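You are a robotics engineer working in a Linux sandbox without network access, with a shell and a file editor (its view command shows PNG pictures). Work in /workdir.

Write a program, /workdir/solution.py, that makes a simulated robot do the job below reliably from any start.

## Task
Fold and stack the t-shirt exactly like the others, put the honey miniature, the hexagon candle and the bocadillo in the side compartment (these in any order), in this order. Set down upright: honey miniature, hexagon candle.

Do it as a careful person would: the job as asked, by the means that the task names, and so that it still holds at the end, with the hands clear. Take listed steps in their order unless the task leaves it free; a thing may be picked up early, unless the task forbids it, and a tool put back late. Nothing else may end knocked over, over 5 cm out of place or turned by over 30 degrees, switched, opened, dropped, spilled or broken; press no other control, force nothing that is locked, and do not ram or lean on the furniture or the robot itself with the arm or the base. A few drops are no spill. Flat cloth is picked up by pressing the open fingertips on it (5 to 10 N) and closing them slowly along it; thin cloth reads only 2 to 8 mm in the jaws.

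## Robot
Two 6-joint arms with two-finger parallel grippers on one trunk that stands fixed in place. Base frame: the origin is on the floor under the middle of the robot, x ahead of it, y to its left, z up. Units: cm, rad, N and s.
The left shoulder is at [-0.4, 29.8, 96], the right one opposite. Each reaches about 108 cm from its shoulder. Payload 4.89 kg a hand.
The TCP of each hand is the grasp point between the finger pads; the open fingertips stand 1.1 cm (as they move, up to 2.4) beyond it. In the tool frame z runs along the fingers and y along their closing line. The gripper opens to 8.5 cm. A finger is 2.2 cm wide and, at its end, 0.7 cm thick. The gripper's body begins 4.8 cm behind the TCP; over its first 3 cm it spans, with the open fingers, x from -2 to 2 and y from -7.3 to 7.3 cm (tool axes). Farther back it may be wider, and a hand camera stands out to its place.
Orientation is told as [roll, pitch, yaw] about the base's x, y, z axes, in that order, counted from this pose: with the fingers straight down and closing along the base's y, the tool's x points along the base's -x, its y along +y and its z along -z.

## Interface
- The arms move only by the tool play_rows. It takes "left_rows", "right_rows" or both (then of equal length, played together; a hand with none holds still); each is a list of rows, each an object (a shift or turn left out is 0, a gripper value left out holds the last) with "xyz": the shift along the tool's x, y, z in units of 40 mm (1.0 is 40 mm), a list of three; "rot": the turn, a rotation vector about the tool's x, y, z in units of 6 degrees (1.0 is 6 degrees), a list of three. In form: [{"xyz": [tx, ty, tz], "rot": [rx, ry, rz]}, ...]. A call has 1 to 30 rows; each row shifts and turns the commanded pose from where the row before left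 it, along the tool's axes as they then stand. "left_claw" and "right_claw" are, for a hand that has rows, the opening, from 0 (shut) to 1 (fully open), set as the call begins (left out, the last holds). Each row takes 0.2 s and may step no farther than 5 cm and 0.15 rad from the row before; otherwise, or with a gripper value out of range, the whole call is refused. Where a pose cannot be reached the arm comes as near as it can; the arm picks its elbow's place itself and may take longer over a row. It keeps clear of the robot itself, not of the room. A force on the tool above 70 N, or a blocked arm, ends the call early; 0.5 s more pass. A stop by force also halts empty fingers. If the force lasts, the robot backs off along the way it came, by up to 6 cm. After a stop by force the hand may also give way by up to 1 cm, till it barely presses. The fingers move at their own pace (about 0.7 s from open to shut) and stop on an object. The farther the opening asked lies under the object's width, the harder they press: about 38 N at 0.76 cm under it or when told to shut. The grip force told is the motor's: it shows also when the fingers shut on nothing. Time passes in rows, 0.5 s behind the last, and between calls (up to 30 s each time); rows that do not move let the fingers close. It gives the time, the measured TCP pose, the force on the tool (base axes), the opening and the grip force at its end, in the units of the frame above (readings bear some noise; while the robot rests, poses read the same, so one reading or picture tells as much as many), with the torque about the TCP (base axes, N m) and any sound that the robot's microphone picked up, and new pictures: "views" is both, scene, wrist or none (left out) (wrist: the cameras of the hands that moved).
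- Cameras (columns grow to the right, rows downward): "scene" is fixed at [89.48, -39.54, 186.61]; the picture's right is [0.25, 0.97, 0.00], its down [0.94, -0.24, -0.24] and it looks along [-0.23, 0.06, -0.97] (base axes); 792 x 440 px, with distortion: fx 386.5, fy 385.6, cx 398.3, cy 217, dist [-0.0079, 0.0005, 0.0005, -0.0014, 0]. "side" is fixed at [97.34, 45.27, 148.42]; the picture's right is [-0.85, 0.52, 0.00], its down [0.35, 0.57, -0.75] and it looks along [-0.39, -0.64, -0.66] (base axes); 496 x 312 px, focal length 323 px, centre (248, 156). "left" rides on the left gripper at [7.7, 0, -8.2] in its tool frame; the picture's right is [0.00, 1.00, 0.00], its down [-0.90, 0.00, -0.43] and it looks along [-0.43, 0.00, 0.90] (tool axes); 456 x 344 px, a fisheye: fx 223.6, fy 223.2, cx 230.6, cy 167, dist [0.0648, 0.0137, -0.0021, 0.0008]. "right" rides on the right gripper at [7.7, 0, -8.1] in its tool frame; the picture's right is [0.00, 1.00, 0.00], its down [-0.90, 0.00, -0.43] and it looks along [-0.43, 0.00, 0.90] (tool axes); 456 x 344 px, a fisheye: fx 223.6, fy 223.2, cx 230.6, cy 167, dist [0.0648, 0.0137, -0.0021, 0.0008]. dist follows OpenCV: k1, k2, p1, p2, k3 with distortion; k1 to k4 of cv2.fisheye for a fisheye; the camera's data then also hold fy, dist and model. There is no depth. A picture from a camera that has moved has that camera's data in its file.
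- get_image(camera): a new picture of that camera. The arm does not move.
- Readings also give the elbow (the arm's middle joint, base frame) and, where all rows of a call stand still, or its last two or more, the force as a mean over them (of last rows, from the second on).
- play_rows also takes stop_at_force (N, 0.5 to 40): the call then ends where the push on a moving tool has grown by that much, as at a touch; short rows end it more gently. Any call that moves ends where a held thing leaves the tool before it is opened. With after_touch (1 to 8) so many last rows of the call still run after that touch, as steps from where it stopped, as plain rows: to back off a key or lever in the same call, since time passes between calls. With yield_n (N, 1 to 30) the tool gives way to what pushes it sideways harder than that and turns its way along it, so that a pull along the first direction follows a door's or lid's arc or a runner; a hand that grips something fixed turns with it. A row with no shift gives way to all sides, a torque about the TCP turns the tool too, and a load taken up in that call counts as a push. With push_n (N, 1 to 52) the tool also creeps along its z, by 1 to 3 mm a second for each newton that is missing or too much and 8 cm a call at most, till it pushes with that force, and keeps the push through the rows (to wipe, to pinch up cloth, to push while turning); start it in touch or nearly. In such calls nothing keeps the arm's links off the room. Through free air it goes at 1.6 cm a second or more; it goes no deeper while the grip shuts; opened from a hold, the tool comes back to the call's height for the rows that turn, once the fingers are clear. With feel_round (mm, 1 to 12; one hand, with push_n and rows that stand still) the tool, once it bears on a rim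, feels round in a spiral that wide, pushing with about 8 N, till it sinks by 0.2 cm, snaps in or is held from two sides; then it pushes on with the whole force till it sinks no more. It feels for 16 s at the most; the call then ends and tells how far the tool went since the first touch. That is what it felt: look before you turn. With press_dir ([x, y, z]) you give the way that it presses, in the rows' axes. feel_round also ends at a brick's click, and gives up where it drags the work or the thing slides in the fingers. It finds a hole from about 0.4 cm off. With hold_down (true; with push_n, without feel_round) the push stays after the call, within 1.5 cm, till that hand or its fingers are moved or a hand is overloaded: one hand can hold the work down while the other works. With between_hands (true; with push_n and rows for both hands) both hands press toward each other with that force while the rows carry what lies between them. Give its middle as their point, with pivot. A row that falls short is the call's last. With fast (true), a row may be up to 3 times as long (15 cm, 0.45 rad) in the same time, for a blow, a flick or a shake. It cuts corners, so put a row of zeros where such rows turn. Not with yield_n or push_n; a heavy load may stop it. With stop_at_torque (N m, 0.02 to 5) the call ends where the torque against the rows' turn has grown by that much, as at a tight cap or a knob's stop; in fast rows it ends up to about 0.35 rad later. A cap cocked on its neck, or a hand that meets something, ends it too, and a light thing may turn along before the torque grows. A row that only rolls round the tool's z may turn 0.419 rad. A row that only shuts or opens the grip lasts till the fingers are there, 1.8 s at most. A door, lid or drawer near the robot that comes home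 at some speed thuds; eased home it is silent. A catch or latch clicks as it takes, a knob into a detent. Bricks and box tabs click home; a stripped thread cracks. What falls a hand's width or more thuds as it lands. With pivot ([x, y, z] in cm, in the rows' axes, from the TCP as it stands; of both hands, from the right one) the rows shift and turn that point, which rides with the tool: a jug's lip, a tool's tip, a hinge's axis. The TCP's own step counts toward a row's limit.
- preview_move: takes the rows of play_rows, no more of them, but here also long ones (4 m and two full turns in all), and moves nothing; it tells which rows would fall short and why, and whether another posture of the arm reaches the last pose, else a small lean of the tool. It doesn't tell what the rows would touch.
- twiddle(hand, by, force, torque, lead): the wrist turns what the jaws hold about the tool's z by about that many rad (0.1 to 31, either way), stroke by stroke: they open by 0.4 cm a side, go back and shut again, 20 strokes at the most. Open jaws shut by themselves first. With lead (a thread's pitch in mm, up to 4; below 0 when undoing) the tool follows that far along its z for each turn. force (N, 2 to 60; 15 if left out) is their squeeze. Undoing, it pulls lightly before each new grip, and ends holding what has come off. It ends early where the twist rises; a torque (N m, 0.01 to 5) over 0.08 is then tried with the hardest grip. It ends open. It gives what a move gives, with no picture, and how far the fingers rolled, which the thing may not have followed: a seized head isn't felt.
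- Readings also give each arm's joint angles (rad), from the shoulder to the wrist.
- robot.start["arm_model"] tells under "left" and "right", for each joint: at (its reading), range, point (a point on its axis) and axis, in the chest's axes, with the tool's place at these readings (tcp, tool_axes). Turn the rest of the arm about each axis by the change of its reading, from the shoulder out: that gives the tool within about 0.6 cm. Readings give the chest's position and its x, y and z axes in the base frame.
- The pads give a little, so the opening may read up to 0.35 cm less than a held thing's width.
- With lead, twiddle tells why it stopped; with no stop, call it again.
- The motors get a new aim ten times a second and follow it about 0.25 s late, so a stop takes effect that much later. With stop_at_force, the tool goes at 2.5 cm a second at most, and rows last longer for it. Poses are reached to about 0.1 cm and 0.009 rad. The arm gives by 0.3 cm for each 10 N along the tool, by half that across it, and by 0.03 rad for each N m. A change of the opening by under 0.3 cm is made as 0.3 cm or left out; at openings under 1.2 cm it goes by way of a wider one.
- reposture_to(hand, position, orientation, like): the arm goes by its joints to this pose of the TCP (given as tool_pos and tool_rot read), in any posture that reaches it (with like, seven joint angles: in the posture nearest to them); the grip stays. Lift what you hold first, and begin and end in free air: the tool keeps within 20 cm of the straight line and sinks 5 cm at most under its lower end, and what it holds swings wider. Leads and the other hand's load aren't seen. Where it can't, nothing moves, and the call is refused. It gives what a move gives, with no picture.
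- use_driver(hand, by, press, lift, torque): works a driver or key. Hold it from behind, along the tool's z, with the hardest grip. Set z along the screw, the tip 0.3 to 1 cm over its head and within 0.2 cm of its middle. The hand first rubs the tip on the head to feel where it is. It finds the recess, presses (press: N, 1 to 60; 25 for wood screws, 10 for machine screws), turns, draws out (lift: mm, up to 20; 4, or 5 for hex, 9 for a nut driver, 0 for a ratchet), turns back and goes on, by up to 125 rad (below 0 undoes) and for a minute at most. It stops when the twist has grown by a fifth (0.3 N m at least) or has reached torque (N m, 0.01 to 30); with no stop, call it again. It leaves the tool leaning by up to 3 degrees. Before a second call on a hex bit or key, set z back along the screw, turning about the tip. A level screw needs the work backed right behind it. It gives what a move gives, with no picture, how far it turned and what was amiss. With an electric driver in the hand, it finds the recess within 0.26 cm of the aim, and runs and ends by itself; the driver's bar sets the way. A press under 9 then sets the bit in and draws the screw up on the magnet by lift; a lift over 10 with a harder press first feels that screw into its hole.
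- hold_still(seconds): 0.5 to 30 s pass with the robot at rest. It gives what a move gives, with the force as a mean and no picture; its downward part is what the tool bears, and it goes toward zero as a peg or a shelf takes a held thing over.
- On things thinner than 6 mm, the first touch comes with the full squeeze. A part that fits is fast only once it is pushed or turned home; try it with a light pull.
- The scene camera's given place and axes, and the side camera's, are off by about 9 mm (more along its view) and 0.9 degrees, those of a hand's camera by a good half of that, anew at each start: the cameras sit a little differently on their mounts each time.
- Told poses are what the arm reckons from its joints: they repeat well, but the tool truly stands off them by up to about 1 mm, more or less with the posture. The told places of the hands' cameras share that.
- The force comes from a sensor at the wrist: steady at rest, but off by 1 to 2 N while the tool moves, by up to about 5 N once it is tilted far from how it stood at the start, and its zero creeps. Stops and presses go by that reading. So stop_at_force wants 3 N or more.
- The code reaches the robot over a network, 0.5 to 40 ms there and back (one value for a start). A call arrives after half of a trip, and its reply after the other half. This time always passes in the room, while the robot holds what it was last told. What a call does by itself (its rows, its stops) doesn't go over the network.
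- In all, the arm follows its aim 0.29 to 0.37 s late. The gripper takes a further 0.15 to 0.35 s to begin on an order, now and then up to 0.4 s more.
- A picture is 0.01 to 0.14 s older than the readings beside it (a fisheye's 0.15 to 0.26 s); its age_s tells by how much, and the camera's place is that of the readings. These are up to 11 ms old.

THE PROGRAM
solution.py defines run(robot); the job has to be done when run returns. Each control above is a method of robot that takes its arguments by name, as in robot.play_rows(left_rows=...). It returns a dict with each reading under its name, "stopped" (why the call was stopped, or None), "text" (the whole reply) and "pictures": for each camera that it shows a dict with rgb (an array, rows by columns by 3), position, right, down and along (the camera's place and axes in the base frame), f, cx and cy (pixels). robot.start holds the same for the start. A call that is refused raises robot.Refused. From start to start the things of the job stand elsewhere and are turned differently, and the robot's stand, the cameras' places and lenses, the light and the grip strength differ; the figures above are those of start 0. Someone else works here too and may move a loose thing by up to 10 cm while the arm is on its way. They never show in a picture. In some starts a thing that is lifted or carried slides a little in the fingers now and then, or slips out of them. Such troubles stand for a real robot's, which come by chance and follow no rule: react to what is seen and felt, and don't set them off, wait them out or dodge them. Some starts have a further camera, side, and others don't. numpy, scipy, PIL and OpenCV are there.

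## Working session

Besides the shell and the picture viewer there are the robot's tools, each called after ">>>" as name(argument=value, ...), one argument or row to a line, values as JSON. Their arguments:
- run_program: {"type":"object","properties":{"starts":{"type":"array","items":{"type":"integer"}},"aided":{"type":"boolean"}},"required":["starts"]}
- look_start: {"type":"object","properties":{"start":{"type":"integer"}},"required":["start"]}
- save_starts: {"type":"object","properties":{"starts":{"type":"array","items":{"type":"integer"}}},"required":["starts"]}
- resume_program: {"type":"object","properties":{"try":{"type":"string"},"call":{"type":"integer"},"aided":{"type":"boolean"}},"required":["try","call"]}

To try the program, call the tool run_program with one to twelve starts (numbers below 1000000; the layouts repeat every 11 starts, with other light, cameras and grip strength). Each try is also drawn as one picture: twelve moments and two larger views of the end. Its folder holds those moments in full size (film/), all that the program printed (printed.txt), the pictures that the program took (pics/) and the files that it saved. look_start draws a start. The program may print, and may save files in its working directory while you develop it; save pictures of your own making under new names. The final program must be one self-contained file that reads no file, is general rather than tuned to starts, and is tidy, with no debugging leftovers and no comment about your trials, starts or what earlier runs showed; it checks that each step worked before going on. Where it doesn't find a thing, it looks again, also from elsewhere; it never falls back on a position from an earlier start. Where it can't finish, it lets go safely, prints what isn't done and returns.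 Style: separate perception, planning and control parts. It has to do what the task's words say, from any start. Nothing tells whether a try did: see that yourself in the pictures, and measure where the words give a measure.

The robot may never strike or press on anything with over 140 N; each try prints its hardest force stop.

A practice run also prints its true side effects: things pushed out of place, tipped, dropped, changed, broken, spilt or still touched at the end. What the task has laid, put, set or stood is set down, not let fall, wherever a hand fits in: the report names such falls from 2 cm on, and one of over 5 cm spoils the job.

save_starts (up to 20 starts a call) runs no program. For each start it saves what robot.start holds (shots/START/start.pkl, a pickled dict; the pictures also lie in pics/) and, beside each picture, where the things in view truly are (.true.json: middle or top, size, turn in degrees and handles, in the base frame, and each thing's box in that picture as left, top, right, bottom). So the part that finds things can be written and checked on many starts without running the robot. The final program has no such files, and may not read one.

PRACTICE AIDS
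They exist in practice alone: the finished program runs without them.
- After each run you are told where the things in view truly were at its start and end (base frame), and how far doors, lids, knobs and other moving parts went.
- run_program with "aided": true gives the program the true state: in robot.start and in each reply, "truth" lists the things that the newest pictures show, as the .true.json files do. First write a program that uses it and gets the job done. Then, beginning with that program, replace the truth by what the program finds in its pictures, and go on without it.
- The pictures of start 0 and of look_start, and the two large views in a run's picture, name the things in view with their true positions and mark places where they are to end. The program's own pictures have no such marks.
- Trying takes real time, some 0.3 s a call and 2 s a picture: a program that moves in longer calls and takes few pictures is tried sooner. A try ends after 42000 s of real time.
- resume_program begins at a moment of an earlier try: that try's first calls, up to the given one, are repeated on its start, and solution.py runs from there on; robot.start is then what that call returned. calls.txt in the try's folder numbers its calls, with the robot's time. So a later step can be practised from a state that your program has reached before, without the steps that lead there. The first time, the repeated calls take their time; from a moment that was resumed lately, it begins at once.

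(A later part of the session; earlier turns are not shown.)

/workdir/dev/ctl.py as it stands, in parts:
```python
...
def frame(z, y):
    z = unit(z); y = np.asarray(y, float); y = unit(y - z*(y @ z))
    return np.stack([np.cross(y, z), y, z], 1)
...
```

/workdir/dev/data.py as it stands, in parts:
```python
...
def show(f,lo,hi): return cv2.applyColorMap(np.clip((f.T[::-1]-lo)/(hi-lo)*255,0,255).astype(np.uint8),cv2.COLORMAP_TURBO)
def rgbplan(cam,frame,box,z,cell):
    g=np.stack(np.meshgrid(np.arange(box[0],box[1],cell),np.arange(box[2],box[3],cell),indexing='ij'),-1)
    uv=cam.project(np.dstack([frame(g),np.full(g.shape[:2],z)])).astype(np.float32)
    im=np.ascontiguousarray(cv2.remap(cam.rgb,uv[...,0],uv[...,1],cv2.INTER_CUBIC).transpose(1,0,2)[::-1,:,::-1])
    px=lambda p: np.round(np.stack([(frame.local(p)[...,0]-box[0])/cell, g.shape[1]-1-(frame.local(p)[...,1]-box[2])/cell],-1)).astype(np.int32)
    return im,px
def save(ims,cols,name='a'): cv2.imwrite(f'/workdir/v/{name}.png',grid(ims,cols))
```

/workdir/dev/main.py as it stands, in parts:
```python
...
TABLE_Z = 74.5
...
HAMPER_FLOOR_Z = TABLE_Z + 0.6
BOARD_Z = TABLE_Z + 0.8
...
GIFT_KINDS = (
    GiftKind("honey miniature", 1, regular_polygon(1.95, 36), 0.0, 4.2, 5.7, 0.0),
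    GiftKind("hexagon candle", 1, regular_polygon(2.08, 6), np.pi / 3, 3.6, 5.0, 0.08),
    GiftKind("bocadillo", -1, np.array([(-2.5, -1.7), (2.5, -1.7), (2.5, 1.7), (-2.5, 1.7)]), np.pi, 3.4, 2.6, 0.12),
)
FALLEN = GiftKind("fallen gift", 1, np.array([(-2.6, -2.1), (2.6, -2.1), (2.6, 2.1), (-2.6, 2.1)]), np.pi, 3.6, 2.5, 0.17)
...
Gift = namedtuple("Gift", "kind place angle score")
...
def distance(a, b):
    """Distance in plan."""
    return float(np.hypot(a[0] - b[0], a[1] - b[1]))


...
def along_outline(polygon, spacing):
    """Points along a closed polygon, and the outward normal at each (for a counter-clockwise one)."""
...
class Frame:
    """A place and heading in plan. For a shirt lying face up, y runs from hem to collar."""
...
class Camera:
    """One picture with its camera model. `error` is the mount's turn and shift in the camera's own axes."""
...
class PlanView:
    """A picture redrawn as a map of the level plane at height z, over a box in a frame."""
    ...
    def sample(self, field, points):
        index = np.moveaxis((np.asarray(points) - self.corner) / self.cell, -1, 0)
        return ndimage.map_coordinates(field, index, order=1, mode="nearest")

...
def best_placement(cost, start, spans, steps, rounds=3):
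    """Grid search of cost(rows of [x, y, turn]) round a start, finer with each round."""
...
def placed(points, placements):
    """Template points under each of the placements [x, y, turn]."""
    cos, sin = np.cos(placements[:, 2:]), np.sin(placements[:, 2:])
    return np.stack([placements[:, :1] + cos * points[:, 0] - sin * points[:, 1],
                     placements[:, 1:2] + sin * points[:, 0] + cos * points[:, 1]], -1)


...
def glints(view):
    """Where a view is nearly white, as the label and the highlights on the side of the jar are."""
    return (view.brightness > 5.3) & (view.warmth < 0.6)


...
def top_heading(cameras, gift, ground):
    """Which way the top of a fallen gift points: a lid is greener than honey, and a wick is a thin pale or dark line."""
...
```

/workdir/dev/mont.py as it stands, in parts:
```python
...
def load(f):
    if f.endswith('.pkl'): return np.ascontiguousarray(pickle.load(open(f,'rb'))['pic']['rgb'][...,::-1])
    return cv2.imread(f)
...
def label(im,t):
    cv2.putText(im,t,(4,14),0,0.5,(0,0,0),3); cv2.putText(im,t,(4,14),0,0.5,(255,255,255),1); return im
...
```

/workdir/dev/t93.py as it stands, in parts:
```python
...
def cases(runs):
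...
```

View /workdir/v/a.png

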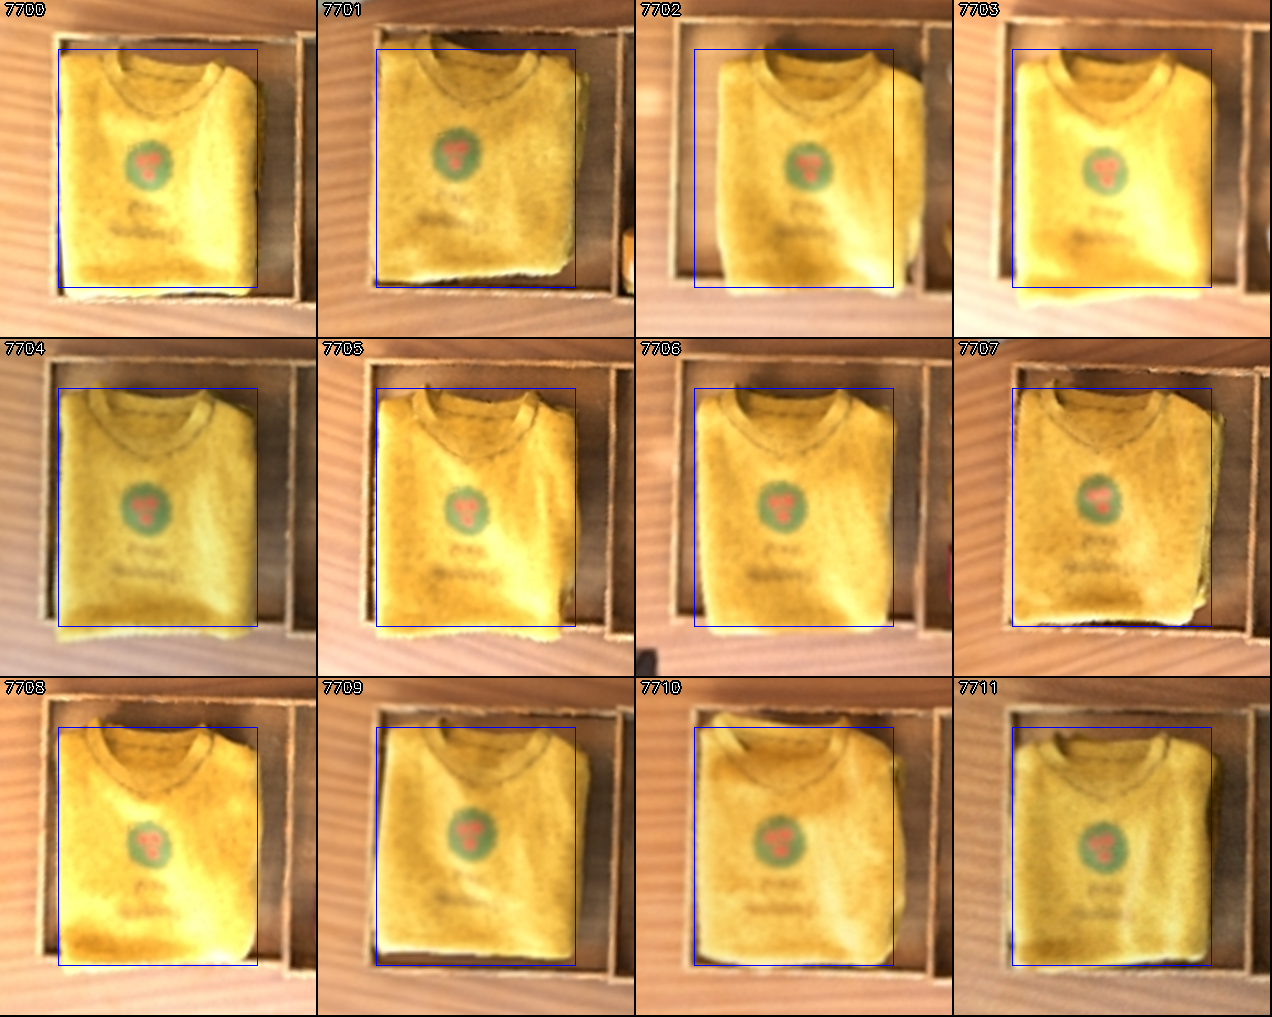

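```bash
cd /workdir/dev; cat src/30_camera.py; sed -n 1,400p src/60_planning.py | grep -n "def " ; sed -n '/def gift_yaw/,$p' src/60_planning.py; cat tweak.py; cat harness.py
```

```text
# ======================================================================================
# Perception
# ======================================================================================

class Camera:
    """One picture with its camera model. `error` is the mount's turn and shift in the camera's own axes."""

    def __init__(self, picture, error=None):
        self.picture = picture
        self.rgb = picture["rgb"]
        self.axes = np.array([picture["right"], picture["down"], picture["along"]], float)
        self.position = np.array(picture["position"], float)
        if error is not None:
            self.position = self.position + error[3:] @ self.axes
            self.axes = Rotation.from_rotvec(error[:3]).as_matrix() @ self.axes
        self.focal = np.array([picture["f"], picture.get("fy", picture["f"])], float)
        self.centre = np.array([picture["cx"], picture["cy"]], float)
        self.fisheye = picture.get("model") == "fisheye"
        self.dist = np.array(picture.get("dist", [0] * 5), float)

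    def _bend(self, angle):
        return angle * np.polyval(np.r_[self.dist[3::-1], 1], angle * angle)

    def project(self, points):
        q = (np.asarray(points, float) - self.position) @ self.axes.T
        if self.fisheye:
            radius = np.hypot(q[..., 0], q[..., 1]) + 1e-9
            flat = q[..., :2] * (self._bend(np.minimum(np.arctan2(radius, q[..., 2]), 1.6)) / radius)[..., None]
        else:
            x, y = np.moveaxis(q[..., :2] / np.maximum(q[..., 2:], 1e-3), -1, 0)
            k1, k2, p1, p2, k3 = self.dist
            r2 = np.minimum(x * x + y * y, 4)
            gain = 1 + r2 * (k1 + r2 * (k2 + r2 * k3))
            flat = np.stack([x * gain + 2 * p1 * x * y + p2 * (r2 + 2 * x * x),
                             y * gain + p1 * (r2 + 2 * y * y) + 2 * p2 * x * y], -1)
        return flat * self.focal + self.centre

    def behind_fingers(self, points):
        """Which points the open gripper hides from the camera that rides on it."""
        right, down, along = np.moveaxis((points - self.position) @ self.axes.T, -1, 0)
        to_fingers = (CAMERA_MOUNT[0] - 1.1) / np.maximum(0.9 * down + 0.43 * along, 1e-6)
        y, z = np.abs(right * to_fingers), CAMERA_MOUNT[2] + (0.9 * along - 0.43 * down) * to_fingers
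        return self.fisheye & ((z < 1.4) & (y > np.clip(3.8 + 0.3 * z, 2.7, 4)) & (y < 6.3 - z) | (z < -6))

    def colours(self):
        """Log colour: differences between its channels hardly change with light and shade."""
        return np.log(cv2.GaussianBlur(self.rgb.astype(np.float32), (0, 0), 0.7) + 12)


class PlanView:
    """A picture redrawn as a map of the level plane at height z, over a box in a frame."""

    def __init__(self, camera, frame, box, z, cell):
        self.frame, self.cell, self.corner = frame, cell, np.array([box[0], box[2]], float)
        self.grid = np.stack(np.meshgrid(np.arange(box[0], box[1], cell), np.arange(box[2], box[3], cell),
                                         indexing="ij"), -1)
        points = np.dstack([frame(self.grid), np.full(self.grid.shape[:2], z)])
        pixels = camera.project(points).astype(np.float32)
        rows, columns = camera.rgb.shape[:2]
        self.seen = ((pixels >= 1) & (pixels <= (columns - 2, rows - 2))).all(-1) & ~camera.behind_fingers(points)
        colours = cv2.remap(camera.colours(), pixels[..., 0], pixels[..., 1], cv2.INTER_LINEAR,
                            borderMode=cv2.BORDER_REPLICATE)
        red, green, blue = np.moveaxis(colours, -1, 0)
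        self.yellowness = np.where(self.seen, 2 * green - red - blue, 0)
        self.warmth = np.where(self.seen, red - blue, 0)
        self.greenness = np.where(self.seen, green - red, -0.3)
        self.brightness = (red + green) / 2

    def sample(self, field, points):
        index = np.moveaxis((np.asarray(points) - self.corner) / self.cell, -1, 0)
        return ndimage.map_coordinates(field, index, order=1, mode="nearest")

    def blur(self, field, sigma):
        return cv2.GaussianBlur(field.astype(np.float32), (0, 0), sigma / self.cell)

    def disc(self, radius):
        size = 2 * int(round(radius / self.cell)) + 1
        return cv2.getStructuringElement(cv2.MORPH_ELLIPSE, (size, size))

    def opened(self, mask, radius):
        return cv2.morphologyEx(mask.astype(np.uint8), cv2.MORPH_OPEN, self.disc(radius)) > 0

    def closed(self, mask, radius):
        return cv2.morphologyEx(mask.astype(np.uint8), cv2.MORPH_CLOSE, self.disc(radius)) > 0

    def blobs(self, mask, least_area):
        """Connected parts of a mask, the largest first."""
        labels, count = ndimage.label(mask)
        areas = np.bincount(labels.ravel(), minlength=count + 1)[1:] * self.cell ** 2
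        return [labels == i + 1 for i in np.argsort(-areas) if areas[i] >= least_area]

    def signed_distance(self, mask):
        return (ndimage.distance_transform_edt(~mask) - ndimage.distance_transform_edt(mask)) * self.cell


5:def radial(hand, xy):
10:def radius(hand, points):
14:def natural_yaw(hand, xy, yaw, period=2 * np.pi):
19:def arm_state(hand, p):
30:def within_reach(hand, p):
44:def pinch_pose(hand, xy, z, yaw, width, lean=0.0, play=1.3):
56:def camera_pose(hand, xy, z, turn=0.0, back=0.0, side=0.0, lean=0.0):
66:def hang_pose(hand, length):
71:def side_view(hand, top, turn, away):
77:def cloth_hold(hand, point, lean):
82:def swing(aims, middle, across, span, slopes, leans):
91:def trajectory(aims, ways, pace):
111:    def rounded(values):
118:def rows_along(start, poses):
128:def crowding(*margins):
133:def placements(xs, ys, headings):
137:def seen_from(trials, points):
154:    def __init__(self, table, gifts, drift):
172:    def beside(self, hamper):
180:def pile_margin(hampers):
186:def as_placement(frame):
190:def hamper_route(start, goal, gifts):
196:    def path(via):
199:    def cost(via):
207:def working_place(hamper, table, gifts, sites):
221:def protruding_grip(footprint):
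229:def sleeve_grip(footprint):
237:def middle_grip(footprint):
241:def flap_grip(footprint, outward, hamper):
248:def loose_pinch(grip, hamper):
259:def catch_pose(hand, cloth, tip, bite):
264:    def cost(turn):
273:def shoulder_pinches(shirt, hamper):
287:def gift_yaw(hand, gift, neighbours, wished):
289:    def cost(yaw):
298:def low_route(start, goal, neighbours, pile):
309:def push_for_room(gift, hamper, neighbours):
313:    def cost(push):
322:def standing_pose(hand, near, lean, table, hamper, obstacles):
324:    def cost(p):
def gift_yaw(hand, gift, neighbours, wished):
    """The yaw at which to take a gift: square to its sides, the fingers clear of its neighbours."""
    def cost(yaw):
        fingers = Frame(gift.place, yaw)([(-4, 0), (4, 0)])
        gaps = [np.linalg.norm(fingers - neighbour, axis=1) - 4 for neighbour in neighbours]
        return crowding(*gaps) + 0.1 * abs(yaw - wished)

    yaws = gift.angle + np.arange(0, np.pi - 0.01, gift.kind.symmetry or np.pi / 12)
    return min((natural_yaw(hand, gift.place, yaw, np.pi) for yaw in yaws), key=cost)


def low_route(start, goal, neighbours, pile):
    """A point through which to carry a gift just above the hamper's rim, past the pile and other gifts; and the cost."""
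    vias = (start + goal) / 2 + np.stack(np.meshgrid(np.arange(-30, 31, 1.5), np.arange(-30, 31, 1.5)), -1).reshape(-1, 1, 2)
    shares = np.linspace(0.1, 1, 10)[:, None]
    paths = np.hstack([start + (vias - start) * shares, goal + (vias - goal) * shares])
    gaps = [outside(pile(PILE_BOX), paths) - 6] + [np.linalg.norm(paths - n, axis=-1) - 6 for n in neighbours]
    cost = (np.linalg.norm(vias - start, axis=-1) + np.linalg.norm(vias - goal, axis=-1))[:, 0]
    cost += 8 * crowding(np.min(gaps, -1).T)
    return vias[cost.argmin(), 0], float(cost.min())


def push_for_room(gift, hamper, neighbours):
    """How far to push a fallen gift toward its right so that a finger fits in on either side of it."""
    lying, inside = Frame(gift.place, gift.angle), outside(hamper(COMPARTMENT_BOX), gift.place) < 0

    def cost(push):
        fingers = lying(rectangle(FALLEN_JAWS / 2 + 0.75, 1.1) + (push, 0.4))
        walls = -outside(hamper(COMPARTMENT_BOX), fingers) if inside else outside(hamper(HAMPER_BOX), fingers)
        gaps = [walls] + [np.linalg.norm(fingers - neighbour, axis=1) - 2.6 for neighbour in neighbours]
        return crowding(4 * np.concatenate(gaps)) + 0.1 * abs(push)

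    return min(np.arange(-12, 13) / 4, key=cost)


def standing_pose(hand, near, lean, table, hamper, obstacles):
    """A pose over bare table for a hand that leans far back, and so lies low over the stretch ahead of its fingertips."""
    def cost(p):
        swath = p[:2] + np.outer((0, 7, 14, 21), heading(p[3]))
        gaps = np.linalg.norm(swath - np.array(obstacles)[:, None], axis=-1).ravel()
        margins = (gaps - 10, outside(hamper(HAMPER_BOX), swath) - 8, -outside(table, swath[:1]) - 9,
                   np.r_[arm_state(hand, p)[0] - 3, radius(hand, p) - 42])
        return crowding(*margins) + distance(p, near) / 30

    places = [near + offset for offset in product(np.arange(-42, 43, 3), repeat=2) if outside(table, near + offset) < -6]
    return min((pose(place, TABLE_Z + 5.5, radial(hand, place) + turn, lean)
                for place in places for turn in (-1.6, -0.8, 0, 0.8, 1.6)), key=cost)


import inspect, numpy as np
SNAPS = ('stretch',)
def limit(M, p, latest):
    f = M.ShirtFolder.take_up
    def take_up(self):
        if p.last['clock'] > latest: raise M.Setback('dev limit')
        return f(self)
    M.ShirtFolder.take_up = take_up
def after_stretch(M, caller, action):
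    st = M.Arms.stretch
    def stretch(self, *a):
        st(self, *a)
        if any(f.function == caller for f in inspect.stack()[:4]): action(self)
    M.Arms.stretch = stretch
def once(f):
    done = []
    def g(*a):
        if not done: done.append(1); f(*a)
    return g
def gift_only(M, p, hover=True):
    def fold(self):
        if hover:
            hand, q = M.loose_pinch(M.sleeve_grip(self.scene.find_shirt()), self.scene.hamper)
            self.arms.go({hand: q + M.UP * 14}, {hand: q + M.UP * 9}, pace=M.BRISK, jaws=4); p.get_image(hand, 'hover')
        self.mover.bring(M.working_place(self.scene.hamper, self.scene.table, self.scene.gift_places, self.sites), 2.5)
        self.on_pile = True; return True
    M.ShirtFolder.fold = fold
def topple(M, packer, hand, gift, slot, neighbours, share, turn):
    """take a gift and let it go at a slant somewhere on its way"""
    arms, scene, width = packer.arms, packer.scene, gift.kind.width
    over_foot = max(0.4, gift.kind.height - 3.4) - M.finger_retreat(width)
    yaw = M.gift_yaw(hand, gift, neighbours, M.radial(hand, gift.place))
    grip = M.pose(gift.place, M.BOARD_Z + over_foot + 1, yaw)
    arms.move(hand, grip + M.UP * 11, grip + M.UP * 6, pace=M.BRISK, jaws=width + 2.5)
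    arms.move(hand, grip); arms.grasp(hand, width)
    via, _ = M.low_route(gift.place, slot, neighbours, scene.pile)
    at = gift.place + (via - gift.place) * 2 * share if share < .5 else via + (slot - via) * (2 * share - 1)
    y2 = M.natural_yaw(hand, at, scene.hamper.angle, np.pi) if share > .9 else M.radial(hand, at) + turn
    z = M.RIM_Z + 2.5 + over_foot
    arms.move(hand, M.pose(gift.place, z, yaw), M.pose(at, z, y2), M.pose(at, z, y2, -0.95), M.pose(at, z - 2.2, y2, -0.95), pace=M.CARRYING)
    arms.set_jaws([hand], 8.5); arms.move(hand, arms.aim[hand] + M.UP * 12)
    return at, y2
def fallen_data(M, start, p):
    rng = np.random.default_rng(start)
    def fold(self): self.on_pile = True; return True
    M.ShirtFolder.fold = fold
    def pack(self):
        scene = self.scene; hand = scene.nearest_hand(scene.gift_places + list(self.slots())); scene.park(M.OTHER[hand])
        spots = [s for s in scene.gifts if s.sign > 0]; rng.shuffle(spots); others = scene.gift_places
        for k, spot in enumerate(spots):
            gift = self._inspect(hand, 1, spot.place); others = [o for o in others if o is not spot.place]
            share = (rng.choice([1.0, rng.uniform(.35, .55)]), rng.uniform(0.05, 0.3))[k]
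            at, y2 = topple(M, self, hand, gift, self.slots()[1], others, share, rng.uniform(-1.5, 1.5))
            scene.look(hand, at, 106, 0, 11, 0); p.get_image(hand, 'tmp')
            t = [t for t in p.r.get_image(camera=hand)['truth'] if t['name'] == gift.kind.name]
            p.say('TOPPLED', gift.kind.name, share, at, y2, t)
            if t: at = np.array(t[0]['centre'][:2])
            others.append(at); tag = gift.kind.name[:3]
            for z, back, side in ((106, 11, 0), (106, 3, -8), (106, 3, 8), (93, 3, 0), (93, 0, 4), (93, 1, -4), (88, 2, 0)):
                self.arms.travel({hand: M.camera_pose(hand, at, z, 0, back, side)}, rest=3); p.get_image(hand, tag + str(z))
    M.GiftPacker.pack = pack
def forced_falls(M, start, p):
    rng = np.random.default_rng(start); gift_only(M, p, False); carry = M.GiftPacker._carry; left = [1, 1]
    def _carry(self, hand, gift, slot, neighbours):
        if gift.kind.sign < 0 or not left or M.distance(gift.place, self.scene.board[np.argmin([M.distance(b, gift.place) for b in self.scene.board])]) > 2: return carry(self, hand, gift, slot, neighbours)
        left.pop(); arms, scene, width = self.arms, self.scene, gift.kind.width
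        over_foot = max(0.4, gift.kind.height - 3.4) - M.finger_retreat(width)
        yaw = M.gift_yaw(hand, gift, neighbours, M.radial(hand, gift.place))
        grip = M.pose(gift.place, M.BOARD_Z + over_foot + 1, yaw)
        arms.move(hand, grip + M.UP * 11, grip + M.UP * 6, pace=M.BRISK, jaws=width + 2.5)
        arms.move(hand, grip); arms.grasp(hand, width)
        via, _ = M.low_route(gift.place, slot, neighbours, scene.pile)
        for _ in range(300):
            share = rng.uniform(0.1, 0.8); at = gift.place + (via - gift.place) * 2 * share if share < .5 else via + (slot - via) * (2 * share - 1)
            at = at + rng.uniform(-3, 3, 2); y2 = M.radial(hand, at) + rng.uniform(-2.8, 2.8); sw = at + np.outer((-3, 0, 5, 10), M.heading(y2))
            if M.outside(scene.hamper(M.HAMPER_BOX), sw).min() > 4.5 and M.outside(scene.table, sw[:2]).max() < -5 and all(np.linalg.norm(sw - n, axis=1).min() > 7.5 for n in neighbours) and M.arm_state(hand, M.pose(at, 78, y2, -1.1))[0] > 2: break
        else: at, y2 = slot, M.natural_yaw(hand, slot, scene.hamper.angle, np.pi)
        z = M.RIM_Z + 2.5 + over_foot
        arms.move(hand, M.pose(gift.place, z, yaw), M.pose(at, z, y2), M.pose(at, z, y2, -1.05), pace=M.CARRYING)
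        arms.touch_down(hand, 6); arms.let_go([hand], width + 1.5, 5, 10)
        p.say('TOPPLED', gift.kind.name, at, np.degrees(y2)); raise M.Setback('forced')
    M.GiftPacker._carry = _carry
def falls_inside(M, start, p):
    rng = np.random.default_rng(start); gift_only(M, p, False); carry = M.GiftPacker._carry; done = set()
    def _carry(self, hand, gift, slot, neighbours):
        if gift.kind.sign < 0 or gift.kind.name in done or len(done) > 1: return carry(self, hand, gift, slot, neighbours)
        done.add(gift.kind.name); arms, scene, width = self.arms, self.scene, gift.kind.width
        over_foot = max(0.4, gift.kind.height - 3.4) - M.finger_retreat(width)
        yaw = M.gift_yaw(hand, gift, neighbours, M.radial(hand, gift.place))
        grip = M.pose(gift.place, M.BOARD_Z + over_foot + 1, yaw)
        arms.move(hand, grip + M.UP * 11, grip + M.UP * 6, pace=M.BRISK, jaws=width + 2.5)
        arms.move(hand, grip); arms.grasp(hand, width)
        z = M.RIM_Z + 3.8
        for _ in range(300):
            turn = rng.choice([0, np.pi, 0, np.pi, np.pi / 2, 0.5, np.pi - .5]) + rng.normal() * .08
            at = slot + scene.hamper.x * rng.choice([-1.9, 1.9]) * abs(np.cos(turn)) ** 4 + scene.hamper.y * np.sign(scene.hamper.local(slot)[1]) * rng.uniform(0, 1.5)
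            y2 = M.natural_yaw(hand, at, scene.hamper.angle + turn); q = M.pose(at, z + 4 * (abs(np.cos(turn)) < .9) * 0.3, y2, -1.2)
            sp, roll = M.arm_state(hand, q); sw = at + np.outer((5, 9), M.heading(y2))
            if sp > 2 and abs(roll) < 2.8 and M.outside(scene.pile(M.PILE_BOX), sw).min() > 3 and all(np.linalg.norm(sw - n, axis=1).min() > 4 for n in neighbours): break
        arms.move(hand, M.pose(gift.place, z + 9, yaw), M.pose(at, z + 9, y2), q + M.UP * 9, pace=M.CARRYING)
        arms.move(hand, q + M.UP * 3); arms.touch_down(hand, 3)
        arms.set_jaws([hand], width + 2.5); arms.move(hand, arms.aim[hand] + M.UP * 12)
        p.say('TOPPLED', gift.kind.name, scene.hamper.local(at), np.degrees(turn)); scene.gifts = [M.Spot(1, at)] + [g for g in scene.gifts if M.distance(g.place, gift.place) > 2.5]
    M.GiftPacker._carry = _carry
def reject_once(M, start, p):
    check = M.ShirtFolder.check_fold; left = [1]
    def check_fold(self):
        check(self)
        if left: left.pop(); p.extra('rejected'); raise M.Setback('forced rejection')
    M.ShirtFolder.check_fold = check_fold
def apply(M, start, p):
    if 4400 <= start < 4500: limit(M, p, 400); reject_once(M, start, p); return
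    if 2300 <= start < 2600: falls_inside(M, start, p); return
    if 2100 <= start < 2300: forced_falls(M, start, p); return
    if 2000 <= start < 2100: fallen_data(M, start, p); return
    if start >= 1000 and start < 2000: gift_only(M, p); return
"""dev only: runs main.run with logging and picture capture"""
import sys, time, pickle, inspect, traceback, numpy as np, importlib, os
np.set_printoptions(precision=2, suppress=True, linewidth=220)
def short(v):
    if type(v).__name__ == 'Frame': return f'F({v.origin[0]:.1f},{v.origin[1]:.1f},{np.degrees(v.angle)%360:.1f})'
    if type(v).__name__ == 'GiftKind': return v.name[:5]
    if isinstance(v, np.ndarray): return str(v) if v.size < 13 else f'arr{v.shape}'
    if isinstance(v, (float, np.floating)): return f'{v:.3g}'
    if isinstance(v, dict): return '{' + ' '.join(f'{k[0]}:{short(x)}' for k, x in v.items()) + '}'
    if isinstance(v, (list, tuple)): return '(' + ' '.join(short(x) for x in v[:8]) + ')'
    return str(v) if v is None or isinstance(v, (int, str, bool, np.bool_)) else type(v).__name__
class Proxy:
    def __init__(s, robot, M):
        s.r = robot; s.M = M; s.Refused = robot.Refused; s.start = {k: v for k, v in robot.start.items() if k != 'truth'}; s.last = robot.start
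        s.f = open('log.txt', 'a'); s.t0 = time.time(); s.calls = 0; s.n = 0; s.scene = None; s.save = True
    def say(s, *a): print(f"#{s.calls} [{s.last['clock']:.0f}s r{time.time()-s.t0:.0f}]", *a, file=s.f, flush=True)
    def state(s): return ' '.join(f"{h[0].upper()}{np.array(s.last[h+'_tool_pos'])} F{np.round(s.last[h+'_force'],1)} w{s.last[h+'_width']}" for h in ('left', 'right'))
    def where(s):
        names = [f.f_code.co_name for f, _ in traceback.walk_stack(None) if f.f_code.co_filename.endswith('main.py')]
        return next((n for n in names if n not in ('camera', 'look', '<listcomp>', '_play', 'attempt', 'go', 'move', 'carry', 'set_jaws', 'travel')), '').strip('_')
    def play_rows(s, **k):
        try: s.last = r = s.r.play_rows(**k); s.calls += 1
        except s.Refused as e: s.say('  !! REFUSED', s.where(), str(e)[:150]); raise
        bad = [l for l in r['text'].split('\n') if 'out of reach' in l or 'short' in l or 'would meet' in l]
        if bad: s.say('  !!', s.where(), bad[0][:220])
        if r['stopped']: s.say('  !!' if 'stop_at_force' not in k else '  touch', s.where(), r['stopped'][:110], s.state())
        w = s.where()
        if w in ('press', 'stretch', 'grasp') or any(k.get(h+'_claw') == 0 for h in ('left', 'right')): s.say('    ', w, s.state(), *([f"g{r['left_grip_force']}/{r['right_grip_force']}"] if w == 'grasp' else []))
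        return {k: v for k, v in r.items() if k != 'truth'}
    def hold_still(s, **k):
        s.last = r = s.r.hold_still(**k); s.calls += 1; s.say('   hold', s.state()); return {k: v for k, v in r.items() if k != 'truth'}
    def get_image(s, camera, tag=None):
        r = s.r.get_image(camera=camera); s.calls += 1; sc = s.scene
        if s.save:
            d = {'pic': r['pictures'][camera], 'truth': r.get('truth'), 'error': sc and sc.errors.get(camera), 'state': {k: v for k, v in s.last.items() if k not in ('pictures', 'text', 'truth')}}
            if sc and sc.pile_in_hamper: d['pile'] = (sc.pile.origin, sc.pile.angle); d['pile_z'] = sc.pile_z; d['table'] = sc.table
            pickle.dump(d, open(f'{s.n:03d}{tag or s.where()}_{camera}.pkl', 'wb')); s.n += 1
        return {k: v for k, v in r.items() if k != 'truth'}
    def extra(s, tag):
        for c in ('scene', 'side'):
            if c in s.start['pictures']: s.get_image(c, tag)
def instrument(M, p, snaps=()):
    def wrap_fn(owner, name, show_args=False):
        f = getattr(owner, name)
        def g(*a, **k):
            if owner is not M: p.say('>', name)
            if name == 'survey': p.scene = a[0]
            t = time.process_time()
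            try: r = f(*a, **k)
            except M.Setback as e: p.say('< SETBACK', name, e, p.state()); raise
            if owner is M: p.say('  ', name, short(r), f'cpu{time.process_time()-t:.1f}')
            else: p.say('<', name, short(r), p.state())
            if name in snaps: p.extra('after_' + name.strip('_'))
            return r
        setattr(owner, name, g)
    for n in 'spot_pile calibrate fit_pile fit_hamper spot_gifts spot_loose_cloth sleeve_grip protruding_grip loose_pinch lowest_point catch_pose fit_collar shoulder_pinches judge_fold fit_gift working_place standing_pose push_for_room top_heading'.split(): wrap_fn(M, n)
    for c, names in ((M.Scene, 'survey find_shirt'), (M.HamperMover, '_slide'), (M.ShirtFolder, 'take_up _catch_lowest _change_hands lay_out check_lay take_shoulders lay_double fold_sides _pat check_fold put_down'), (M.GiftPacker, '_carry _stand_up')):
        for n in names.split(): wrap_fn(c, n)
    st = M.Arms.stretch
    def stretch(self, *a):
        st(self, *a); p.say('   span', round(self.span(), 1))
        if 'stretch' in snaps: p.extra('stretch_' + inspect.stack()[1].function)
    M.Arms.stretch = stretch
def run(robot, start):
    import main as M, tweak
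    p = Proxy(robot, M); tweak.apply(M, start, p); instrument(M, p, tweak.SNAPS)
    try: M.run(p)
    except Exception: p.say(traceback.format_exc()); print('CRASH')
    p.extra('end'); p.say('end')
```

```bash
cd /workdir/dev; cat > t94.py <<'E'
from t93 import *
import collections
D=[]
for f,x,c,t in cases(['023','024','033']):
    D.append((f,x['pic'],x['error'],t,x['pile'],x['truth']))
print(len(D)); print(D[0][3]); 
print(collections.Counter((t['name'][:3],round(t['centre'][2],1),round(t.get('tilt',-1)/10)) for f,p,e,t,pl,tr in D))
pickle.dump(D,open('/workdir/dev/looks.pkl','wb'))
E
python t94.py; ls -la looks.pkl
```

```text
398
{'name': 'hexagon candle', 'centre': [56.5, -27.7, 77.8], 'size': [4.2, 3.6, 5.0], 'yaw': -67.0, 'tilt': 0, 'foot_top_z': [75.3, 80.3]}
Counter({('hon', 77.2, 9): 93, ('hex', 76.9, 9): 44, ('hex', 76.3, 9): 39, ('hex', 77.8, 0): 37, ('hon', 78.1, 0): 37, ('hex', 77.6, 0): 28, ('hon', 77.9, 0): 20, ('hon', 77.3, 0): 16, ('hex', 77.0, 0): 15, ('hon', 76.6, 9): 13, ('hex', 77.2, 9): 12, ('hex', 77.1, 9): 11, ('hex', 77.6, 18): 9, ('hex', 77.0, 18): 6, ('hex', 76.8, 10): 3, ('hon', 78.2, 12): 3, ('hon', 2.1, 9): 3, ('hon', 77.4, 18): 3, ('hon', 77.4, 9): 2, ('hex', 76.7, 10): 1, ('hex', 77.1, 7): 1, ('hon', 77.4, 7): 1, ('hon', 77.9, 18): 1})
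-rw-r--r-- 1 agent agent 188192624 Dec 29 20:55 looks.pkl
```

```bash
cd /workdir/dev; cat > t95.py <<'E'
from main import *; from data import *
import sys
D=pickle.load(open('looks.pkl','rb'))
ims=[];seen=set()
for f,p,e,t,pl,tr in D:
    if t['tilt']<60 or t['tilt']>130 or t['centre'][2]<70 or t['name'][1]!='o': continue
    key=(f.split('/')[3],t['name'],tuple(np.round(np.array(t['centre'][:2])/1.5)))
    if key in seen: continue
    seen.add(key); c=Camera(p,e)
    F=Frame(t['centre'],np.radians(t['yaw'])); im,px=rgbplan(c,F,(-5,5,-5,5),t['centre'][2],.07)
    v=PlanView(c,F,(-5,5,-5,5),t['centre'][2],.07)
    ims+=[label(im,f"{key[0][1:3]}/{key[0][-2:]} {t['centre'][2]}"),show(v.yellowness,-.2,.9),show(v.warmth,0,2)]
print(len(ims)//3); save(ims[:63],9)
E
python t95.py
```

```text
27
```

View /workdir/v/a.png

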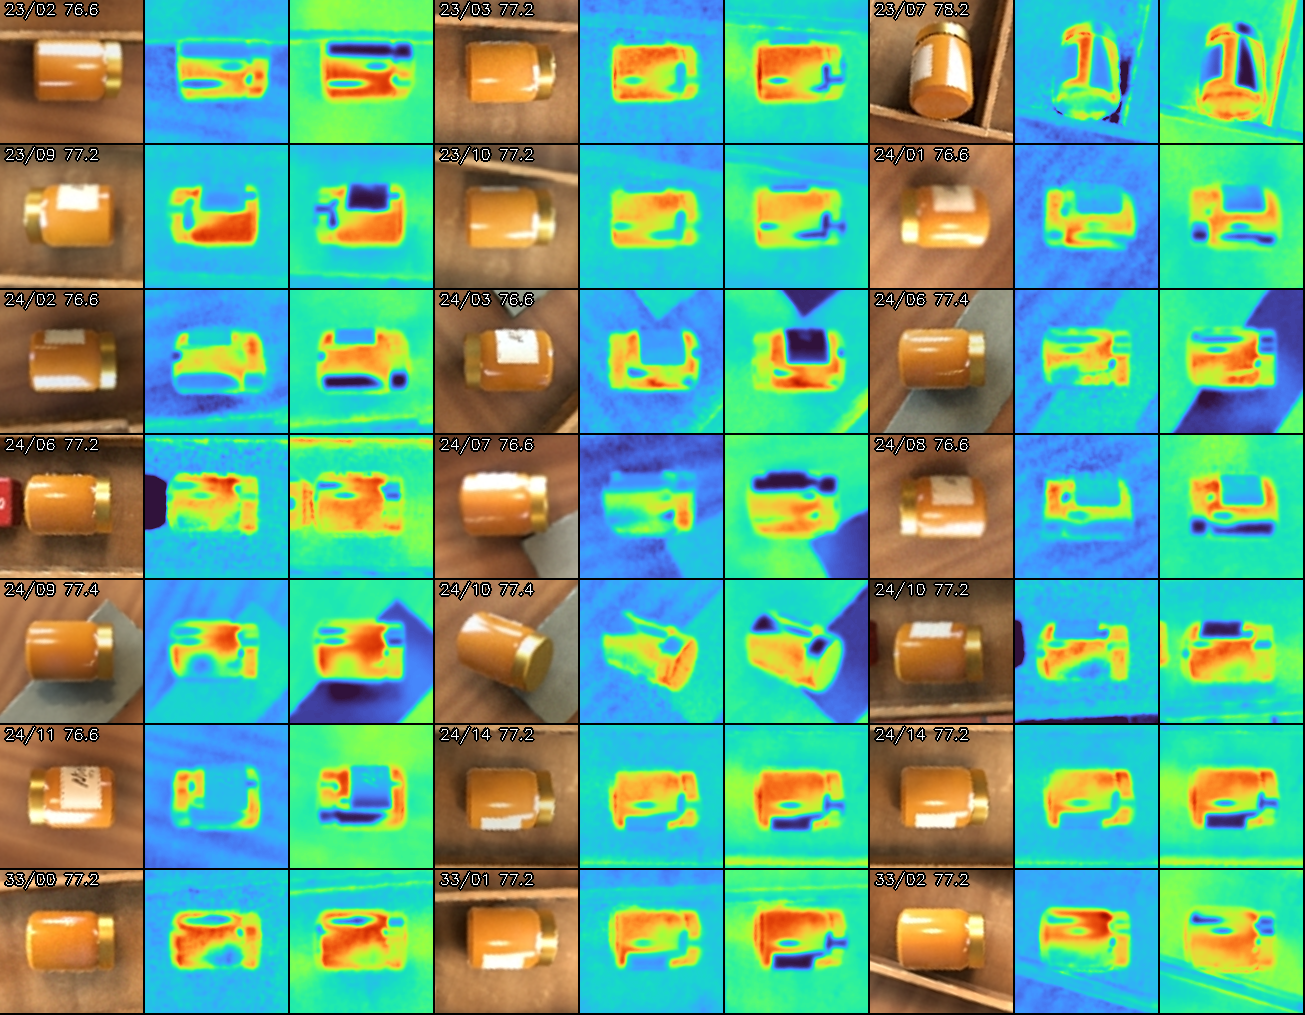

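```bash
cd /workdir/dev; nproc; cat > t96.py <<'E'
from main import *; from data import *
import sys
from multiprocessing import Pool
D=pickle.load(open('looks.pkl','rb'))
def box(a,b): return np.array([(-a,-b),(a,-b),(a,b),(-a,b)])
K=[GIFT_KINDS[0],GIFT_KINDS[1],FALLEN,FALLEN._replace(name='jar',outline=box(2.95,2.1)),FALLEN._replace(name='jar2',outline=box(2.95,2.1),height=2.1),FALLEN._replace(name='c2',outline=box(2.55,1.95))]
def fit(camera,kind,near,ground,fallen):
    view = PlanView(camera, Frame(near, np.pi / 2), (-8, 8, -8, 8), ground + kind.height, 0.1)
    colour = np.clip(view.yellowness - 0.12, 0, 0.4)
    if fallen: colour = np.maximum(colour, 0.3 * glints(view))
    points, normals = along_outline(kind.outline, 0.3)
    def cost(placements):
        inner, outer = (view.sample(colour, placed(points + normals * d, placements)) for d in (-0.22, 0.22))
        return -(inner - outer).mean(1) / 0.4
    best, score = best_placement(cost, (0, 0, 0), (3, 3, kind.symmetry / 2), (0.25, 0.25, 0.13))
    return view.frame(best[:2]),best[2],-score
def one(i):
    f,p,e,t,pl,tr=D[i]; c=Camera(p,e); g=t['foot_top_z'][0]
    g=min((TABLE_Z,HAMPER_FLOOR_Z,BOARD_Z),key=lambda z:abs(z-g))
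    return [fit(c,k,np.array(t['centre'][:2])+(.7,-.5),g,j>1) for j,k in enumerate(K)]
if __name__=='__main__':
    I=[i for i,d in enumerate(D) if d[3]['centre'][2]>70 and distance(d[3]['centre'],d[1]['position'])<6.5 and d[1]['position'][2]<96]
    R=[one(i) for i in I]; pickle.dump((I,R),open('/tmp/r96.pkl','wb'))
    import collections
    G=collections.defaultdict(list)
    for i,r in zip(I,R):
        t=D[i][3]; G[(t['name'][:3],'up' if t['tilt']<20 else 'down' if t['tilt']>160 else 'lie' if abs(t['tilt']-90)<8 else 'slant')].append([x[2] for x in r]+[distance(x[0],t['centre']) for x in r])
    for k,v in sorted(G.items()):
        v=np.array(v); print(k,len(v)); print(np.percentile(v,(0,10,50,90,100),axis=0))
E
time python t96.py
```

```text
2
real	0m1.214s
user	0m1.042s
sys	0m0.241s
```

```bash
cd /workdir/dev; python - <<'E'
import pickle,numpy as np
D=pickle.load(open('looks.pkl','rb'))
print(np.percentile([d[1]['position'][2] for d in D],(0,10,50,90,100)))
E
sed -i "s/d\[1\]\['position'\]\[2\]<96/d[1]['position'][2]<106/" t96.py; time python t96.py
```

```text
[101.28 103.5  103.58 103.66 103.81]
('hex', 'down') 15
[[0.61 0.63 0.31 0.29 0.29 0.33 0.05 0.04 0.2  0.32 0.28 0.24]
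 [0.69 0.71 0.31 0.29 0.3  0.34 0.11 0.1  0.49 0.86 0.78 0.48]
 [0.74 0.83 0.34 0.32 0.32 0.35 0.18 0.13 0.76 1.11 1.08 0.65]
 [0.79 0.89 0.35 0.33 0.34 0.37 0.24 0.18 0.94 1.58 1.46 0.84]
 [0.89 0.92 0.43 0.37 0.38 0.41 0.27 0.26 1.06 2.09 2.18 1.06]]
('hex', 'lie') 104
[[0.34 0.35 0.41 0.39 0.37 0.38 0.13 0.37 0.01 0.04 0.04 0.03]
 [0.47 0.4  0.66 0.54 0.55 0.49 0.34 0.57 0.06 0.12 0.12 0.07]
 [0.51 0.45 0.75 0.61 0.62 0.64 0.62 0.84 0.14 0.31 0.31 0.18]
 [0.54 0.49 0.83 0.67 0.68 0.73 0.88 1.06 0.26 0.45 0.45 0.29]
 [0.58 0.53 0.89 0.71 0.74 0.79 1.14 1.2  0.92 0.58 1.06 3.68]]
('hex', 'slant') 2
[[0.45 0.41 0.6  0.6  0.61 0.52 0.82 0.97 0.09 0.28 0.25 0.13]
 [0.46 0.41 0.62 0.6  0.61 0.52 0.86 1.01 0.1  0.28 0.26 0.14]
 [0.49 0.43 0.68 0.61 0.62 0.55 1.   1.16 0.16 0.29 0.31 0.2 ]
 [0.52 0.44 0.75 0.63 0.63 0.57 1.14 1.32 0.21 0.3  0.35 0.26]
 [0.53 0.44 0.76 0.63 0.63 0.57 1.18 1.36 0.23 0.31 0.36 0.27]]
('hex', 'up') 80
[[0.63 0.63 0.29 0.27 0.28 0.32 0.04 0.02 0.35 0.47 0.39 0.08]
 [0.69 0.75 0.31 0.29 0.3  0.34 0.07 0.07 0.55 0.86 0.75 0.41]
 [0.76 0.84 0.33 0.31 0.31 0.36 0.2  0.15 0.78 1.12 1.06 0.6 ]
 [0.85 0.91 0.36 0.35 0.35 0.38 0.31 0.25 1.03 1.3  1.33 0.81]
 [0.89 0.94 0.42 0.43 0.43 0.44 0.46 0.39 1.2  1.5  1.5  1.04]]
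('hon', 'down') 4
[[0.81 0.65 0.35 0.33 0.31 0.34 0.04 0.09 0.48 0.75 0.72 0.25]
 [0.81 0.66 0.35 0.33 0.32 0.34 0.06 0.1  0.53 0.79 0.73 0.3 ]
 [0.86 0.7  0.36 0.34 0.34 0.36 0.12 0.16 0.78 1.03 0.94 0.4 ]
 [0.91 0.73 0.37 0.35 0.35 0.38 0.14 0.24 0.94 1.25 1.2  0.52]
 [0.92 0.73 0.37 0.35 0.36 0.38 0.14 0.27 0.95 1.28 1.22 0.57]]
('hon', 'lie') 104
[[0.22 0.25 0.31 0.3  0.3  0.32 0.51 0.34 0.04 0.03 0.01 0.1 ]
 [0.27 0.3  0.34 0.4  0.41 0.39 0.78 0.99 0.21 0.08 0.08 0.29]
 [0.36 0.37 0.44 0.51 0.51 0.46 1.07 1.26 0.42 0.19 0.23 0.51]
 [0.44 0.45 0.52 0.62 0.62 0.54 1.44 1.55 0.75 0.33 0.39 0.81]
 [0.56 0.54 0.57 0.71 0.74 0.68 3.18 3.07 1.09 0.63 0.63 3.2 ]]
('hon', 'slant') 4
[[0.28 0.32 0.34 0.31 0.33 0.37 0.86 0.86 0.42 0.1  0.14 0.38]
 [0.29 0.32 0.35 0.33 0.34 0.38 0.88 1.03 0.48 0.17 0.24 0.49]
 [0.32 0.35 0.38 0.39 0.39 0.42 1.1  1.46 0.67 0.38 0.48 0.8 ]
 [0.41 0.45 0.47 0.46 0.44 0.44 1.41 1.58 0.76 0.58 0.64 0.86]
 [0.44 0.48 0.5  0.48 0.46 0.45 1.46 1.6  0.77 0.64 0.69 0.87]]
('hon', 'up') 73
[[0.6  0.54 0.28 0.29 0.27 0.3  0.02 0.01 0.18 0.21 0.09 0.06]
 [0.75 0.6  0.31 0.3  0.3  0.32 0.06 0.03 0.31 0.61 0.59 0.22]
 [0.87 0.76 0.34 0.32 0.32 0.34 0.13 0.1  0.73 1.17 1.2  0.71]
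 [0.92 0.81 0.36 0.34 0.34 0.36 0.2  0.19 0.91 1.36 1.33 0.89]
 [0.96 0.85 0.41 0.35 0.35 0.42 0.26 0.31 1.01 2.36 2.07 1.01]]
real	5m42.555s
user	5m12.945s
sys	0m22.189s
```

```bash
cd /workdir/dev; cat > t97.py <<'E'
from main import *; from data import *
import collections
D=pickle.load(open('looks.pkl','rb')); I,R=pickle.load(open('/tmp/r96.pkl','rb'))
fav=np.array([0,.08,.22,.27]); names=['hon','hex','Lhex','Lhon']
G=collections.OrderedDict()
for i,r in zip(I,R):
    f,p,e,t,pl,tr=D[i]; key=(f.split('/')[3],t['name'][:3],tuple(np.round(np.array(t['centre'][:2]),1)),t['tilt'])
    G.setdefault(key,[]).append((i,r))
C=collections.Counter(); ims=[]; seen=set()
for key,v in G.items():
    v=v[:3]; S=np.array([[x[2] for x in r[:4]] for i,r in v])+fav; j,k=np.unravel_index(S.argmax(),S.shape)
    state='up' if key[3]<20 or key[3]>160 else 'lie'
    C[key[1],state,names[k]]+=1
    if (state=='up')!=(k<2) or S.max()<.66: print(key,names[k],S.max(0))
    k2=(key[0],key[1],tuple(np.round(np.array(key[2])/1.5)))
    if state=='lie' and k>=2 and key[1]=='hex' and k2 not in seen:
        seen.add(k2); place,ang,_=v[j][1][k]; cams=[Camera(D[i][1],D[i][2]) for i,r in v]; t=D[v[0][0]][3]
        g=min((TABLE_Z,HAMPER_FLOOR_Z,BOARD_Z),key=lambda z:abs(z-t['foot_top_z'][0]))
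        a=top_heading(cams,Gift(FALLEN,place,ang,0),g)
        for c in (cams+cams+cams)[:2]:
            im,px=rgbplan(c,Frame(place,a),(-4.5,4.5,-5,5),g+2,.06); ims.append(label(im,f"{key[0][1:3]}/{key[0][-2:]} {t['centre'][2]}"))
print(C); save(ims,10)
E
python t97.py
```

```text
('024_start2102', 'hon', (np.float64(42.4), np.float64(-4.6)), 90) Lhon [0.29 0.39 0.57 0.65]
('024_start2107', 'hon', (np.float64(82.7), np.float64(-29.6)), 0) hex [0.6  0.63 0.54 0.57]
('024_start2109', 'hon', (np.float64(66.3), np.float64(-56.5)), 0) hex [0.6  0.62 0.55 0.58]
('033_start2308', 'hon', (np.float64(44.9), np.float64(10.9)), 90) Lhex [0.27 0.36 0.64 0.61]
Counter({('hex', 'up', 'hex'): 81, ('hon', 'up', 'hon'): 52, ('hon', 'lie', 'Lhon'): 35, ('hex', 'lie', 'Lhex'): 28, ('hon', 'up', 'hex'): 19, ('hex', 'lie', 'Lhon'): 6, ('hex', 'up', 'hon'): 2, ('hon', 'lie', 'Lhex'): 1})
```

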